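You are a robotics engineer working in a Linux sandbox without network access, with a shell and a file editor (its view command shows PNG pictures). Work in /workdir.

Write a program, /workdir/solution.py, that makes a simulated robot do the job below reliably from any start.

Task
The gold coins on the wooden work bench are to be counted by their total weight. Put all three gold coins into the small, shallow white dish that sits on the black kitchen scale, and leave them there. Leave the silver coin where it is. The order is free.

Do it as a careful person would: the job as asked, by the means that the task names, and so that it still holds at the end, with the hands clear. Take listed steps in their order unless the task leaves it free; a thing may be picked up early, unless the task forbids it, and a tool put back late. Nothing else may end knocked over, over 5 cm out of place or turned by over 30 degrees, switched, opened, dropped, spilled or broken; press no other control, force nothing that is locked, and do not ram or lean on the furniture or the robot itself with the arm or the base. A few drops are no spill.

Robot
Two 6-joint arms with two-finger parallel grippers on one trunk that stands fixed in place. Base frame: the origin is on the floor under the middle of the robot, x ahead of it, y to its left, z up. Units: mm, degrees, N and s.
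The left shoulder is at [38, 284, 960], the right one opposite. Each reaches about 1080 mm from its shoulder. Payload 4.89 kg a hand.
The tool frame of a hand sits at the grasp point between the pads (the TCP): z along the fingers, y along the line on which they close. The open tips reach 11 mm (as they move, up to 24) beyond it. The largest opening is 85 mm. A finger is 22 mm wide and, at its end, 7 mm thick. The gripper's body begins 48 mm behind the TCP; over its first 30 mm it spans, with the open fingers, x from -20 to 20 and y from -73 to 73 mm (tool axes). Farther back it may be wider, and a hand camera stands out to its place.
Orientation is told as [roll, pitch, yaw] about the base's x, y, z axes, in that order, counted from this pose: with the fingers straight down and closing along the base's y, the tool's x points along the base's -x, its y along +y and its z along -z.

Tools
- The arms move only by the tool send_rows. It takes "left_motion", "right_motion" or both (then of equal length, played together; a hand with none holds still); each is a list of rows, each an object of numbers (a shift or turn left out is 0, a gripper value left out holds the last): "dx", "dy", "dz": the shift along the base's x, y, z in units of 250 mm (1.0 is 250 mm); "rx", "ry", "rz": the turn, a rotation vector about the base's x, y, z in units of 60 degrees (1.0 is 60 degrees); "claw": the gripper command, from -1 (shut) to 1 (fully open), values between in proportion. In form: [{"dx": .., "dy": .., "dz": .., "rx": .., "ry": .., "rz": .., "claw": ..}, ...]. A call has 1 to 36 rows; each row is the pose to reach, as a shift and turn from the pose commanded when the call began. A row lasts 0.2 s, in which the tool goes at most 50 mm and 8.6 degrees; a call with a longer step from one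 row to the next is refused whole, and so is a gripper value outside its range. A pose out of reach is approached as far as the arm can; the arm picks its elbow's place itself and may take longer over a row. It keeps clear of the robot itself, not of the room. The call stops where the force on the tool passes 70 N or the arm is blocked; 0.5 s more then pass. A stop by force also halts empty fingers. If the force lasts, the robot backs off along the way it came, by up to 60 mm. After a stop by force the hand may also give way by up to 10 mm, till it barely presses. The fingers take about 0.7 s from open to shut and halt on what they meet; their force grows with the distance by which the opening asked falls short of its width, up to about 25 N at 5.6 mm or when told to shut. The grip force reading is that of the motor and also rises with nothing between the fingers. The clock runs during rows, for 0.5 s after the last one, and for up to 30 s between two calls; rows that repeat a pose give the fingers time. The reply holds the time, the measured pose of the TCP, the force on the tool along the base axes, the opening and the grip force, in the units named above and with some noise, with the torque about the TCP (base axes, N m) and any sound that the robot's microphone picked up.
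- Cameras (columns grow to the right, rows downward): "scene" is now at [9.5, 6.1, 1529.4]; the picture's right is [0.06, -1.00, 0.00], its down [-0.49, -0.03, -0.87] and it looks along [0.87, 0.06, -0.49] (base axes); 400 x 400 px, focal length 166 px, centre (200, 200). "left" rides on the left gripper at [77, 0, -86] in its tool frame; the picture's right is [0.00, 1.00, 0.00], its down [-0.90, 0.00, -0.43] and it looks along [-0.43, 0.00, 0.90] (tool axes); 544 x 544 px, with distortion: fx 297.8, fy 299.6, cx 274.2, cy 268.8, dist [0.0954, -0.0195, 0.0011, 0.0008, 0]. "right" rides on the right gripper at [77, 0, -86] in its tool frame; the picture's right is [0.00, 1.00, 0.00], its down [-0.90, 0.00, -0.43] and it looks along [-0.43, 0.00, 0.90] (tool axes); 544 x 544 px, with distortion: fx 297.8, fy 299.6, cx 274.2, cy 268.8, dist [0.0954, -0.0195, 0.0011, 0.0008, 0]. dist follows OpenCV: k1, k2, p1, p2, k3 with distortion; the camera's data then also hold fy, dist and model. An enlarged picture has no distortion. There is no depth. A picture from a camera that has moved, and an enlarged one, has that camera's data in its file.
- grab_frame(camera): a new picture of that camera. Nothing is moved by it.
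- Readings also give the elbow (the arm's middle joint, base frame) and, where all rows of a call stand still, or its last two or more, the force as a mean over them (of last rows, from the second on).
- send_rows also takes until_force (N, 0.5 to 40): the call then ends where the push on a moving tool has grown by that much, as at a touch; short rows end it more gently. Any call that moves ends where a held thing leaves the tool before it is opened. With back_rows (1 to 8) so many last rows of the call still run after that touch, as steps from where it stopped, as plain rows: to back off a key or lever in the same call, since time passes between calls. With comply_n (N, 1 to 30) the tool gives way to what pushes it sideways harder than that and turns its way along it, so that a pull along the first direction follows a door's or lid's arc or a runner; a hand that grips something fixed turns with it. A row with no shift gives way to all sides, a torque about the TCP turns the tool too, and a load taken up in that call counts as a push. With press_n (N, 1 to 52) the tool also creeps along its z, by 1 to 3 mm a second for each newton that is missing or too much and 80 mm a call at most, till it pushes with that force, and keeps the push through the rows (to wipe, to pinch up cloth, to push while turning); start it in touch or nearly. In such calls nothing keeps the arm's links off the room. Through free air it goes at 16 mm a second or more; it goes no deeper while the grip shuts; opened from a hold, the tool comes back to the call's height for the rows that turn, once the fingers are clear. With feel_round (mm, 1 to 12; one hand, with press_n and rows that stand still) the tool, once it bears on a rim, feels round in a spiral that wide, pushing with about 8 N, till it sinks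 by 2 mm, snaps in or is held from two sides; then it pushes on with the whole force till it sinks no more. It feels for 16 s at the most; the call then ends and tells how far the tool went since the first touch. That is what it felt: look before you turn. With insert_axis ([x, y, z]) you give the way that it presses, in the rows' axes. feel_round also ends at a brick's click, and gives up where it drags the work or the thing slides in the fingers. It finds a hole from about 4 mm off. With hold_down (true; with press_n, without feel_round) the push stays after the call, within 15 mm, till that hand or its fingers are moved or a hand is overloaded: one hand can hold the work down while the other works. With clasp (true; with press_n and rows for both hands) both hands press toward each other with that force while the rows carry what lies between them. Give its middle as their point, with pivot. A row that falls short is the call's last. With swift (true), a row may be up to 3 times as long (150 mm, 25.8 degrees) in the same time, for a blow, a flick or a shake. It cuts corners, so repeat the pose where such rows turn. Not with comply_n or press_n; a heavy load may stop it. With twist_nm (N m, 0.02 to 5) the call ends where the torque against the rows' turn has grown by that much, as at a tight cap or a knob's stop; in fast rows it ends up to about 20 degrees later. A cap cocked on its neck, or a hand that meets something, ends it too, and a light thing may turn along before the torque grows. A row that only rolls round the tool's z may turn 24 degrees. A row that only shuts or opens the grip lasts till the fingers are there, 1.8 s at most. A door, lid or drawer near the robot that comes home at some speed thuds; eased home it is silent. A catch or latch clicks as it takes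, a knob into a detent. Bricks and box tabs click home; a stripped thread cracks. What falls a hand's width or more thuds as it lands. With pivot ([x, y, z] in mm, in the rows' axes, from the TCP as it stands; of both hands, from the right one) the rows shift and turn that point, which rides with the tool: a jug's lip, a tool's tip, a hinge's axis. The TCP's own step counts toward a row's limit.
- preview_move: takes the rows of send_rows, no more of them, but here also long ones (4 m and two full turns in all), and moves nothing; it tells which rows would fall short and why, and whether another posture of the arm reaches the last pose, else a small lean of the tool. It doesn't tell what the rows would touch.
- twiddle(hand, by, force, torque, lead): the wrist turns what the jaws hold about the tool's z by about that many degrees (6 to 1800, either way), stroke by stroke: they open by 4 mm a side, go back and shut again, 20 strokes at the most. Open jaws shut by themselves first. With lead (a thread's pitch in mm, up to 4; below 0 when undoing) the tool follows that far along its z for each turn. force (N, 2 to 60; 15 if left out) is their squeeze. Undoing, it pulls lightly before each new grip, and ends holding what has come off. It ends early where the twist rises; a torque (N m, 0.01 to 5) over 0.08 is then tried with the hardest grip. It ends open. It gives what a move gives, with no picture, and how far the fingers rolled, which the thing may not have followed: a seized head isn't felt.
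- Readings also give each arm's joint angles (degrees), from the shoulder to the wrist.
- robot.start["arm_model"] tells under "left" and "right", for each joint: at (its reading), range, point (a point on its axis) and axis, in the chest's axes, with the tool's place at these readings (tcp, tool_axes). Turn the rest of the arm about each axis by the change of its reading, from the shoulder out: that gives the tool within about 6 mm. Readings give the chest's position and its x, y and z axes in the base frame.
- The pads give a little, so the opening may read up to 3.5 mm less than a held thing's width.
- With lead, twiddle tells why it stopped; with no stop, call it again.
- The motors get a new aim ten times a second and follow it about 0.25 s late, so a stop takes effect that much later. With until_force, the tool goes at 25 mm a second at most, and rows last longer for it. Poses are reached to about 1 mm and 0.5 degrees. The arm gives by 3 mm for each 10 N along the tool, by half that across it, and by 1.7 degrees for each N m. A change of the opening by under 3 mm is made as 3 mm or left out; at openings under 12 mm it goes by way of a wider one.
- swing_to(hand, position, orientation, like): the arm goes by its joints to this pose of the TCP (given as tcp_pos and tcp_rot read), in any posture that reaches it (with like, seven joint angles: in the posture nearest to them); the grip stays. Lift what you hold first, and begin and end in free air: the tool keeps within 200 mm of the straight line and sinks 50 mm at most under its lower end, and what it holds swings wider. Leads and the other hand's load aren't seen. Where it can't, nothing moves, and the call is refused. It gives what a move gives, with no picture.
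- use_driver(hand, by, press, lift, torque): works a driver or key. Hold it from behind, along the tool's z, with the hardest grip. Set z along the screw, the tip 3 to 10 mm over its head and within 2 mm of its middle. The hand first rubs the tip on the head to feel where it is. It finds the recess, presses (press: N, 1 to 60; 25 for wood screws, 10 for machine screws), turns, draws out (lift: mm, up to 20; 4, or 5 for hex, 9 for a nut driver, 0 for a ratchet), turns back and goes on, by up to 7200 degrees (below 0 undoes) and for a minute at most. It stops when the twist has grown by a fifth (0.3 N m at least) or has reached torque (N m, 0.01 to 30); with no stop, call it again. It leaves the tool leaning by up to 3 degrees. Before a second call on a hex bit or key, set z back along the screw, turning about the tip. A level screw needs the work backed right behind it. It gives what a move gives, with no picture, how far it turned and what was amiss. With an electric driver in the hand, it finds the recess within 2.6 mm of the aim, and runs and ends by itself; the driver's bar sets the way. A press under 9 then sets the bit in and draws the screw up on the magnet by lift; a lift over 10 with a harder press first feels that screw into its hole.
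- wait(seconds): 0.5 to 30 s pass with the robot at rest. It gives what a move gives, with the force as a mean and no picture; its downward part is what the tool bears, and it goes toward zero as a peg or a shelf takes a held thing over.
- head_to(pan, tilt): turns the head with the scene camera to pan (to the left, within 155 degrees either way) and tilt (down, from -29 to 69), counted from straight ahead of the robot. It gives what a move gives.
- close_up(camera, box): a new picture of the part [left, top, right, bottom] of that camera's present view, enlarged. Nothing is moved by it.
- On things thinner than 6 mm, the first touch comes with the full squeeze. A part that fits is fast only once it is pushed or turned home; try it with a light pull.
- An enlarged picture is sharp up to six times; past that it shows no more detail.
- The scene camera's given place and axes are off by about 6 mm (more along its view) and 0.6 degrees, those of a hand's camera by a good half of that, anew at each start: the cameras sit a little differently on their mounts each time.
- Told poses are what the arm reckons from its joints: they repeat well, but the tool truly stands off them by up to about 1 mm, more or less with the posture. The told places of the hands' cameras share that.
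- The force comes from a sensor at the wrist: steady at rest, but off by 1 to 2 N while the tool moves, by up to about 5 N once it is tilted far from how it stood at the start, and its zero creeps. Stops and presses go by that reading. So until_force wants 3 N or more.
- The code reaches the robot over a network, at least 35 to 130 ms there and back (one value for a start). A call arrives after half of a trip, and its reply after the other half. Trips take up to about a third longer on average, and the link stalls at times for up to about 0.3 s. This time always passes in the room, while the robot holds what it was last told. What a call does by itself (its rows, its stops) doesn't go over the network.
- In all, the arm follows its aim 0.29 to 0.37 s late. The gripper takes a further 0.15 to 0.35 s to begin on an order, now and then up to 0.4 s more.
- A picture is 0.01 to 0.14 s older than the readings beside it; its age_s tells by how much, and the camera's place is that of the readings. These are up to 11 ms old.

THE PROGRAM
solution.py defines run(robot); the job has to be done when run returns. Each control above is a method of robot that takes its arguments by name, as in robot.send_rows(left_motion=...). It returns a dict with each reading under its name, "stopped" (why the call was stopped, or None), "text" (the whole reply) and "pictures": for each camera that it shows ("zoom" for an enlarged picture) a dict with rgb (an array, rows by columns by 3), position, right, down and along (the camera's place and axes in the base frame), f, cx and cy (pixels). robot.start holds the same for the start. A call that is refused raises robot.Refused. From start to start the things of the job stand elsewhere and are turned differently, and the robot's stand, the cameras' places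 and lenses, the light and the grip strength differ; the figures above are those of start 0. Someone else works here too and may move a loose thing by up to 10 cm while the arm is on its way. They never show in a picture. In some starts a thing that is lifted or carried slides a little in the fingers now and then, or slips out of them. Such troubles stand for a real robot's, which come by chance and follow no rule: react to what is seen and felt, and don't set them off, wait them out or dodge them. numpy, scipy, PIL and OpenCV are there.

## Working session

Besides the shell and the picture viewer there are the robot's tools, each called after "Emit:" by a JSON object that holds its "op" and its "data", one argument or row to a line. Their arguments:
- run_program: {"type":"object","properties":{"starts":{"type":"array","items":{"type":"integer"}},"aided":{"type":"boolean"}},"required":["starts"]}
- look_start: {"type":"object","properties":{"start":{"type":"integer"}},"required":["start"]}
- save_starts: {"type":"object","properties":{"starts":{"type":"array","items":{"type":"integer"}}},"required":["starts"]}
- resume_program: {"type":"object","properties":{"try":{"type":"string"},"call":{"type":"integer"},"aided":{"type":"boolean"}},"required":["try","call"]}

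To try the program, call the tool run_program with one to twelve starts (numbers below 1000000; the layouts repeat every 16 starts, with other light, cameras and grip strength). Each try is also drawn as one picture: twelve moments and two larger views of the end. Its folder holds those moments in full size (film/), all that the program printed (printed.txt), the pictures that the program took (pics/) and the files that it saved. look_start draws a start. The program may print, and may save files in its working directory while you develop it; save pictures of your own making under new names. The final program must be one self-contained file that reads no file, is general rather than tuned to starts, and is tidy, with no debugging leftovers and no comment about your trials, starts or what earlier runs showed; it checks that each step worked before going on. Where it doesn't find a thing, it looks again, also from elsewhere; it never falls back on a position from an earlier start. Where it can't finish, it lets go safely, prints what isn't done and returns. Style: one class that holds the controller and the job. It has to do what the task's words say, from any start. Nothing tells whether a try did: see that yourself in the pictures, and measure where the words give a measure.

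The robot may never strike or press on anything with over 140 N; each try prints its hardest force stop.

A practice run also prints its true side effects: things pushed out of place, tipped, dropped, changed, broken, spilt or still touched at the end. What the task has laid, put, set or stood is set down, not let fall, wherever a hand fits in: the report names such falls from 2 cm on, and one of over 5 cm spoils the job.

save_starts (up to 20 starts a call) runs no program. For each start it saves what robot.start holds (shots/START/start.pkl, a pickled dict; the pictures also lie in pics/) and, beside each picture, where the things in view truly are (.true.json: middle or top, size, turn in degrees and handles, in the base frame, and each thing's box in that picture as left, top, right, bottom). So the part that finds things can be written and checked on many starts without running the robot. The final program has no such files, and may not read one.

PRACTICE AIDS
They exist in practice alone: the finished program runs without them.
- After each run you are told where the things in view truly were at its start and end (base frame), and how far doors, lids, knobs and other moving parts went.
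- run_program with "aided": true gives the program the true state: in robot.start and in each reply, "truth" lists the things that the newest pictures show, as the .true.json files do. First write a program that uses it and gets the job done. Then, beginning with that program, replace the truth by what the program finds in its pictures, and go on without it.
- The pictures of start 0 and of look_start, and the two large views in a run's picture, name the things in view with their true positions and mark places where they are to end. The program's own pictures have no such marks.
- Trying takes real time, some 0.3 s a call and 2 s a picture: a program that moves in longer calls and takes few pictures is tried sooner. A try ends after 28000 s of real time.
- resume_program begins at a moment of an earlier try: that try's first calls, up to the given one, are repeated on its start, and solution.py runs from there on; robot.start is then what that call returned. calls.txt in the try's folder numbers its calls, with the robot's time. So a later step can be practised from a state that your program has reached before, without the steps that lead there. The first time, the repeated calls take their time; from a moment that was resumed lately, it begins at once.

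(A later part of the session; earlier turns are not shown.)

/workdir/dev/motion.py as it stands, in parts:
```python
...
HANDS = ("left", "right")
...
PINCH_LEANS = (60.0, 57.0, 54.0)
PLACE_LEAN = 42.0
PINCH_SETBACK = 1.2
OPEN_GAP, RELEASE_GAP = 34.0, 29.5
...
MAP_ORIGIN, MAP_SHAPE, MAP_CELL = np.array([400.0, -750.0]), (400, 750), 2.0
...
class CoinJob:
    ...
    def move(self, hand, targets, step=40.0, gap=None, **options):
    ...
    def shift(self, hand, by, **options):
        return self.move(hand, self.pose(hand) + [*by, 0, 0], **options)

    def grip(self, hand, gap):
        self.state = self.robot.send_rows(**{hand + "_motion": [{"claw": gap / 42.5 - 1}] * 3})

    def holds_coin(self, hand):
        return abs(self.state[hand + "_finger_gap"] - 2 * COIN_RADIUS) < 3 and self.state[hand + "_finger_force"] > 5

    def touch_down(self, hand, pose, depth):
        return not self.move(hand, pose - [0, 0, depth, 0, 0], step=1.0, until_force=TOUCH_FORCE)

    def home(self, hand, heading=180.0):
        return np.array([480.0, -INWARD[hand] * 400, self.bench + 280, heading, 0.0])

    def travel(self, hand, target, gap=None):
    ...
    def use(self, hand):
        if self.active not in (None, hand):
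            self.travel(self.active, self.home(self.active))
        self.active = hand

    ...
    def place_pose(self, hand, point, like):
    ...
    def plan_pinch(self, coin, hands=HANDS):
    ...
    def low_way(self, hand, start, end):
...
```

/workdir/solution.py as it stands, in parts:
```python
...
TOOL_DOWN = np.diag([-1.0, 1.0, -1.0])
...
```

View /workdir/runs/010_start7/film.png

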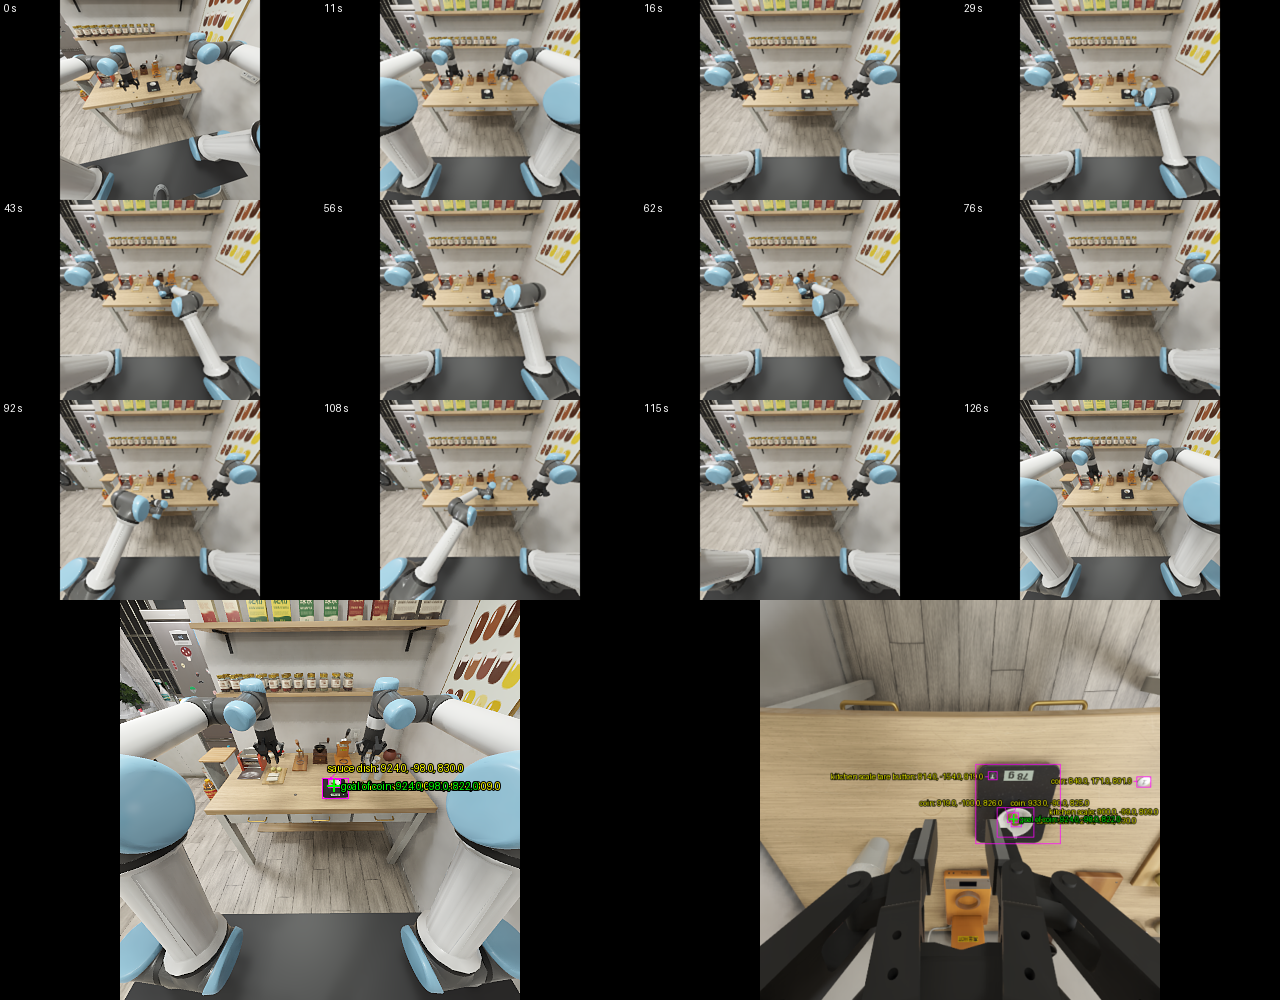

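```bash
cd /workdir && ls runs/010_start7 runs/010_start7/pics | head -80 && sed -n 1,75p runs/010_start7/calls.txt | cut -c1-170
```

```text
runs/010_start7:
calls.txt
film
film.png
log.pkl
pics
printed.txt
solution.py

runs/010_start7/pics:
000_left.json
000_left.png
000_right.json
000_right.png
000_scene.json
000_scene.png
004_scene.json
004_scene.png
005_zoom.json
005_zoom.png
006_zoom.json
006_zoom.png
010_left.json
010_left.png
011_right.json
011_right.png
018_right.json
018_right.png
019_zoom.json
019_zoom.png
023_zoom.json
023_zoom.png
026_right.json
026_right.png
029_right.json
029_right.png
035_zoom.json
035_zoom.png
038_right.json
038_right.png
039_zoom.json
039_zoom.png
042_zoom.json
042_zoom.png
046_right.json
046_right.png
049_right.json
049_right.png
055_zoom.json
055_zoom.png
062_left.json
062_left.png
063_zoom.json
063_zoom.png
067_zoom.json
067_zoom.png
070_left.json
070_left.png
073_left.json
073_left.png
079_zoom.json
079_zoom.png
085_left.json
085_left.png
087_right.json
087_right.png
1 2.3 s send_rows
2 3.7 s send_rows
3 4.9 s head_to
4 5.1 s grab_frame
5 5.2 s close_up
6 5.4 s close_up
7 8.6 s send_rows
8 11.2 s send_rows
9 11.3 s grab_frame
10 11.5 s grab_frame
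11 14.0 s send_rows
12 16.4 s send_rows
13 21.8 s send_rows
14 24.8 s send_rows
15 24.9 s grab_frame
16 25.0 s close_up
17 26.5 s send_rows
18 29.2 s send_rows
19 29.4 s close_up
20 31.3 s send_rows
21 32.7 s send_rows
22 32.8 s grab_frame
23 37.4 s send_rows
24 37.6 s grab_frame
25 38.7 s send_rows
26 42.8 s send_rows
27 44.4 s send_rows
28 46.0 s send_rows
29 46.1 s close_up
30 49.4 s send_rows
31 49.5 s grab_frame
32 49.7 s close_up
33 50.9 s send_rows
34 53.5 s send_rows
35 53.7 s close_up
36 55.5 s send_rows
37 56.9 s send_rows
38 57.0 s grab_frame
39 61.8 s send_rows
40 62.0 s grab_frame
41 63.2 s send_rows
42 67.0 s send_rows
43 69.1 s send_rows
44 70.7 s send_rows
45 70.8 s close_up
46 76.1 s send_rows
47 79.7 s send_rows
48 84.9 s send_rows
49 87.8 s send_rows
50 88.0 s grab_frame
51 88.1 s close_up
52 89.5 s send_rows
53 92.2 s send_rows
54 92.4 s close_up
55 94.4 s send_rows
56 95.8 s send_rows
57 95.9 s grab_frame
58 101.6 s send_rows
59 101.8 s grab_frame
60 103.0 s send_rows
61 106.6 s send_rows
62 108.4 s send_rows
63 110.0 s send_rows
64 110.2 s close_up
65 115.4 s send_rows
66 119.8 s send_rows
67 123.0 s send_rows
68 123.2 s grab_frame
69 125.6 s send_rows
70 125.7 s grab_frame
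```

```bash
cd /workdir && ls -la --time-style=full-iso runs/010_start*/printed.txt runs/010_start*/solution.py solution.py | cut -c30-; cat > dev/show.py <<'E'
import sys,pickle,numpy as np
from PIL import Image, ImageDraw
def load(r): return pickle.load(open(f'/workdir/runs/{r}/log.pkl','rb'))
def sheet(ims,out,cols,n,labels=None):
    rows=(len(ims)+cols-1)//cols
    im=Image.new('RGB',(n*cols,n*rows))
    for i,a in enumerate(ims):
        a=Image.fromarray(np.uint8(a)).convert('RGB'); a=a.resize((n,int(n*a.size[1]/a.size[0])),Image.LANCZOS)
        if labels: ImageDraw.Draw(a).text((3,3),str(labels[i]),fill=(255,0,255))
        im.paste(a,((i%cols)*n,(i//cols)*n))
    im.save(out)
if __name__=='__main__':
    out,cols,n,tags=sys.argv[1],int(sys.argv[2]),int(sys.argv[3]),sys.argv[4].split(',')
    ims=[];L=[]
    for r in sys.argv[5:]:
        for e in load(r):
            if e['tag'] in tags: ims.append(e['pic']['rgb']); L.append(f"{r} {e['tag']} {e['cam']}")
    sheet(ims,out,cols,n,L)
E
python dev/show.py /tmp/a.png 4 400 scenezoom,survey 010_start0 010_start2 010_start7 010_start12; python dev/show.py /tmp/b.png 7 250 hover,hoverzoom,touch,lifted,overdish,after,final 010_start7 010_start12
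```

```text
9 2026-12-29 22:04:06.138581914 +0000 runs/010_start0/printed.txt
8 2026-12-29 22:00:07.608259148 +0000 runs/010_start0/solution.py
0 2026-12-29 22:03:48.678581276 +0000 runs/010_start12/printed.txt
8 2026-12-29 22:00:05.617492806 +0000 runs/010_start12/solution.py
0 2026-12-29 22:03:51.682581386 +0000 runs/010_start2/printed.txt
8 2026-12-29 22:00:01.669953182 +0000 runs/010_start2/solution.py
9 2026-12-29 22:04:06.286581920 +0000 runs/010_start7/printed.txt
8 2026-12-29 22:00:07.642436196 +0000 runs/010_start7/solution.py
8 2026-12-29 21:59:01.230570770 +0000 solution.py
```

View /tmp/a.png

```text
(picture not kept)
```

View /tmp/b.png

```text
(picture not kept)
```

```bash
cd /workdir && cat > /tmp/f.py <<'E'
import sys; sys.path.insert(0,'/workdir/dev'); sys.path.insert(0,'/workdir')
from show import *
from solution import *
import cv2
ims=[]
for r,k in (('010_start7',0),('010_start7',2),('010_start12',1)):
    e=[e for e in load(r) if e['tag']=='touch'][k]; p=e['pic']; h=e['cam']; st=e['state']
    R=Rotation.from_euler('xyz',st[h+'_tcp_rot'],degrees=True).as_matrix()@TOOL_DOWN; t=np.array(st[h+'_tcp_pos'])
    A=np.array([p['right'],p['down'],p['along']]); 
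    print({k:v for k,v in p.items() if k!='rgb'}, st[h+'_finger_gap'], R.T@(p['position']-t),(A@R).round(4))
    im=np.ascontiguousarray(p['rgb']).copy(); g=st[h+'_finger_gap']/2
    for s in(-1,1):
        for x in(-11,11):
            for y in (g,g+7):
                for z in(23.4,23.4-37.5):
                    q=A@(t+R@[x,s*y,z]-p['position']); u=p['f']*q[:2]/q[2]+[p['cx'],p['cy']]
                    cv2.circle(im,tuple(int(v) for v in u.round()),2,(255,0,0),-1)
    ims.append(im)
sheet(ims,'/tmp/a.png',3,544)
E
python /tmp/f.py
```

```text
{'position': array([ 840.9, -331.9,  930.7]), 'right': array([-8.374e-01, -5.466e-01, -6.000e-04]), 'down': array([-0.4506,  0.6907, -0.5656]), 'along': array([ 0.3096, -0.4735, -0.8246]), 'f': 1052.7, 'cx': 278.0, 'cy': 138.8, 'age_s': 0.046} 34.4 [ 77.28012718  -0.10556662 -85.87188596] [[ 6.000e-04  1.000e+00  6.000e-04]
 [-9.014e-01  1.000e-03 -4.330e-01]
 [-4.328e-01 -2.000e-04  9.015e-01]]
{'position': array([701.7,  97.1, 930.1]), 'right': array([ 0.6681, -0.7441, -0.0038]), 'down': array([-0.6129, -0.5475, -0.5696]), 'along': array([ 0.4217,  0.3829, -0.8219]), 'f': 1052.7, 'cx': 278.0, 'cy': 138.8, 'age_s': 0.024} 34.4 [ 76.57118863   0.12553039 -86.02933985] [[-0.0023  1.      0.002 ]
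 [-0.9027 -0.0011 -0.4301]
 [-0.4301 -0.0028  0.9027]]
{'position': array([645.3,  29.9, 931.4]), 'right': array([ 0.5703, -0.8214, -0.001 ]), 'down': array([-0.6771, -0.4695, -0.5667]), 'along': array([ 0.465 ,  0.3238, -0.8239]), 'f': 1052.7, 'cx': 278.0, 'cy': 138.8, 'age_s': 0.052} 34.4 [ 76.43316162  -0.21807781 -85.88797499] [[-2.000e-04  1.000e+00  1.600e-03]
 [-9.035e-01  5.000e-04 -4.286e-01]
 [-4.286e-01 -1.500e-03  9.034e-01]]
```

View /tmp/a.png

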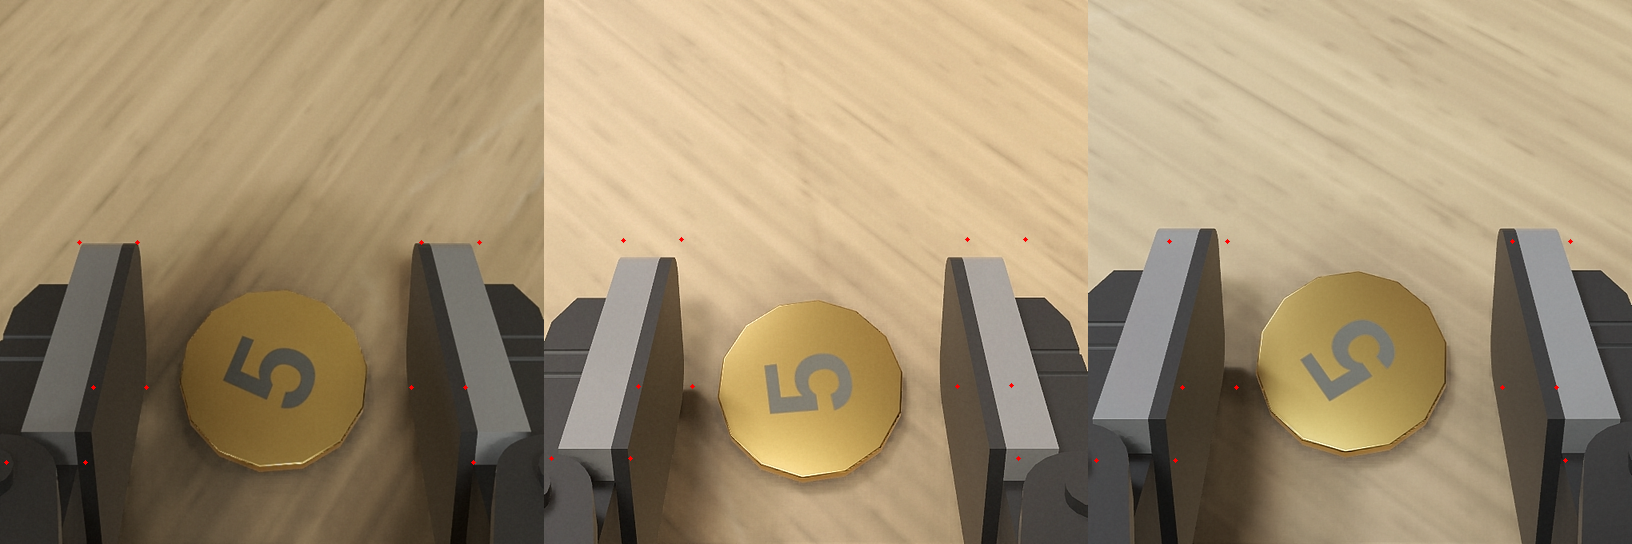

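```bash
cd /workdir && sed -i 's/^PLACE_LEAN = 42.0/PLACE_LEAN = 50.0/' dev/motion.py && cat > dev/aided.py <<'E'

import pickle
class Dev(CoinJob):
    log=[]
    def snap(self,cam,tag,box=None):
        o=self.robot.close_up(camera=cam,box=[int(b) for b in box]) if box is not None else self.robot.grab_frame(camera=cam)
        p=list(o['pictures'].values())[0]
        T=o['truth']; T=T['things'] if isinstance(T,dict) else T
        self.log.append(dict(tag=tag,cam=cam,pic=p,truth=T,state={k:v for k,v in self.state.items() if k not in('pictures','truth','arm_model','text')},coins=[c.copy() for c in getattr(self,'coins',[])]))
        return T
    def P(self,*a): print(f"{self.state['time_s']:.0f}",*a)
    def near(self,T,p):
        cs=[np.array(t['centre'],float) for t in T if t['name']=='coin' and abs(t['yaw']+90)>0.5]
        cs=[c for c in cs if np.hypot(*(c-self.dish)[:2])>30]
        return min(cs,key=lambda c:np.linalg.norm(c-p),default=None)
    def tiles(self,tag):
        T=self.snap('scene',tag); p=self.log[-1]['pic']
        A=np.array([p['right'],p['down'],p['along']])
        for y in(370,0,-370):
            q=A@([780,y,800]-p['position']); u=p['f']*q[:2]/q[2]+[p['cx'],p['cy']]; r=p['f']*0.245
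            self.snap('scene',tag+'zoom',[*(u-r),*(u+r)])
        return T
    def go(self):
        for h in HANDS: self.move(h,self.home(h))
        self.state=self.robot.head_to(pan=0,tilt=42)
        T=self.tiles('scene')
        self.dish=np.array([t['top'] for t in T if t['name']=='cake dish'][0],float)
        coins={tuple(t['centre']) for t in T if t['name']=='coin' and abs(t['yaw']+90)>0.5}
        self.coins=[np.array(c,float) for c in sorted(coins,key=lambda c:c[1])]
        X,Y=np.meshgrid(MAP_ORIGIN[0]+MAP_CELL*np.arange(MAP_SHAPE[0]),MAP_ORIGIN[1]+MAP_CELL*np.arange(MAP_SHAPE[1]),indexing='ij')
        dt=lambda m: ndimage.distance_transform_edt(~m)*MAP_CELL
        self.levels=[(818,dt((abs(X-self.dish[0]+20)<110)&(abs(Y-self.dish[1])<85))),(842,dt(np.hypot(X-self.dish[0],Y-self.dish[1])<42)),(950,dt(X>max(self.dish[0]+70,max(c[0] for c in self.coins)+60)))]
        Z=[174,250,374,450]; n=0
        for c in self.coins:
          for attempt in range(4):
            h,pose,room=self.plan_pinch(c-[0,0,1])
            if room<3: self.P('NO ROOM',c,round(room)); break
            self.use(h)
            hd=np.array([np.cos(np.radians(pose[3])),np.sin(np.radians(pose[3])),0])
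            if not self.travel(h,pose+[*(-40*hd[:2]),70,0,0],gap=OPEN_GAP): self.P('STOP',self.state['stopped'])
            T=self.snap(h,'look'); c1=self.near(T,c); self.snap(h,'lookzoom',Z)
            for t in T:
                if t['name']=='cake dish' and np.linalg.norm(t['top']-self.dish)>2: self.P('DISH MOVED',self.dish,t['top']); self.dish=np.array(t['top'])
            if c1 is None: self.P('none seen'); break
            if np.linalg.norm(c1-c)>5: self.P('MOVED',c,c1); c=c1; continue
            pose[:3]=c1-[0,0,1]+PINCH_SETBACK*hd
            self.move(h,[pose+[0,0,50,0,0],pose+[0,0,6,0,0]]); self.touch_down(h,pose,6)
            c1=self.near(self.snap(h,'touch',Z),c); now=self.pose(h)
            if np.linalg.norm(c1-c)>5: self.P('MOVED late',c,c1); c=c1; continue
            self.grip(h,0); g=self.state[h+'_finger_gap']
            self.move(h,now+[0,0,14,0,0],step=5)
            msg=[h[0],pose[3:].round(),'d',round((c1-now[:3])@hd,1),'z',now[2].round(1),g,'HELD' if self.holds_coin(h) else 'MISSED']
            if self.holds_coin(h):
                pl=self.place_pose(h,self.dish,pose[3])
                way=self.low_way(h,self.pose(h),pl)
                ok=self.move(h,way,step=30)
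                msg+=['carried',pl[3:].round(),self.state['stopped'],self.holds_coin(h)]
                T=self.snap(h,'overdish',[144,170,404,430])
                for t in T:
                    if t['name']=='cake dish' and np.linalg.norm(t['top']-self.dish)>2: self.P('DISH MOVED',self.dish,t['top']); self.dish=np.array(t['top']); pl[:3]=self.dish
            if not self.holds_coin(h):
                self.snap(h,'lost0'); self.shift(h,[0,0,60],gap=OPEN_GAP); self.snap(h,'lost'); self.use(None); c=self.near(self.tiles('lostscene'),c); self.P(*msg,'LOST now',c)
                if c is None: break
                continue
            self.move(h,pl+[0,0,16,0,0],step=12); self.move(h,pl+[0,0,4+2*n,0,0],step=3,until_force=3)
            msg+=['set',self.pose(h)[2].round(1),self.holds_coin(h),(self.state['stopped'] or '')[25:60]]
            self.grip(h,RELEASE_GAP); self.shift(h,[0,0,60],step=15); n+=1
            T=self.snap(h,'after',[144,210,404,470])
            self.P(*msg,[(np.round(t['centre']-self.dish).astype(int).tolist(),t['tilt']) for t in T if t['name'] in('coin',) and np.hypot(*(np.array(t['centre'])-self.dish)[:2])<60])
            break
        self.use(None)
        self.tiles('final')
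def run(robot):
    d=Dev(robot)
    try: d.go()
    finally:
        pickle.dump(d.log,open('log.pkl','wb'))
E
cat dev/motion.py dev/aided.py > solution.py; python -c "import solution"
```

```text
(no output)
```

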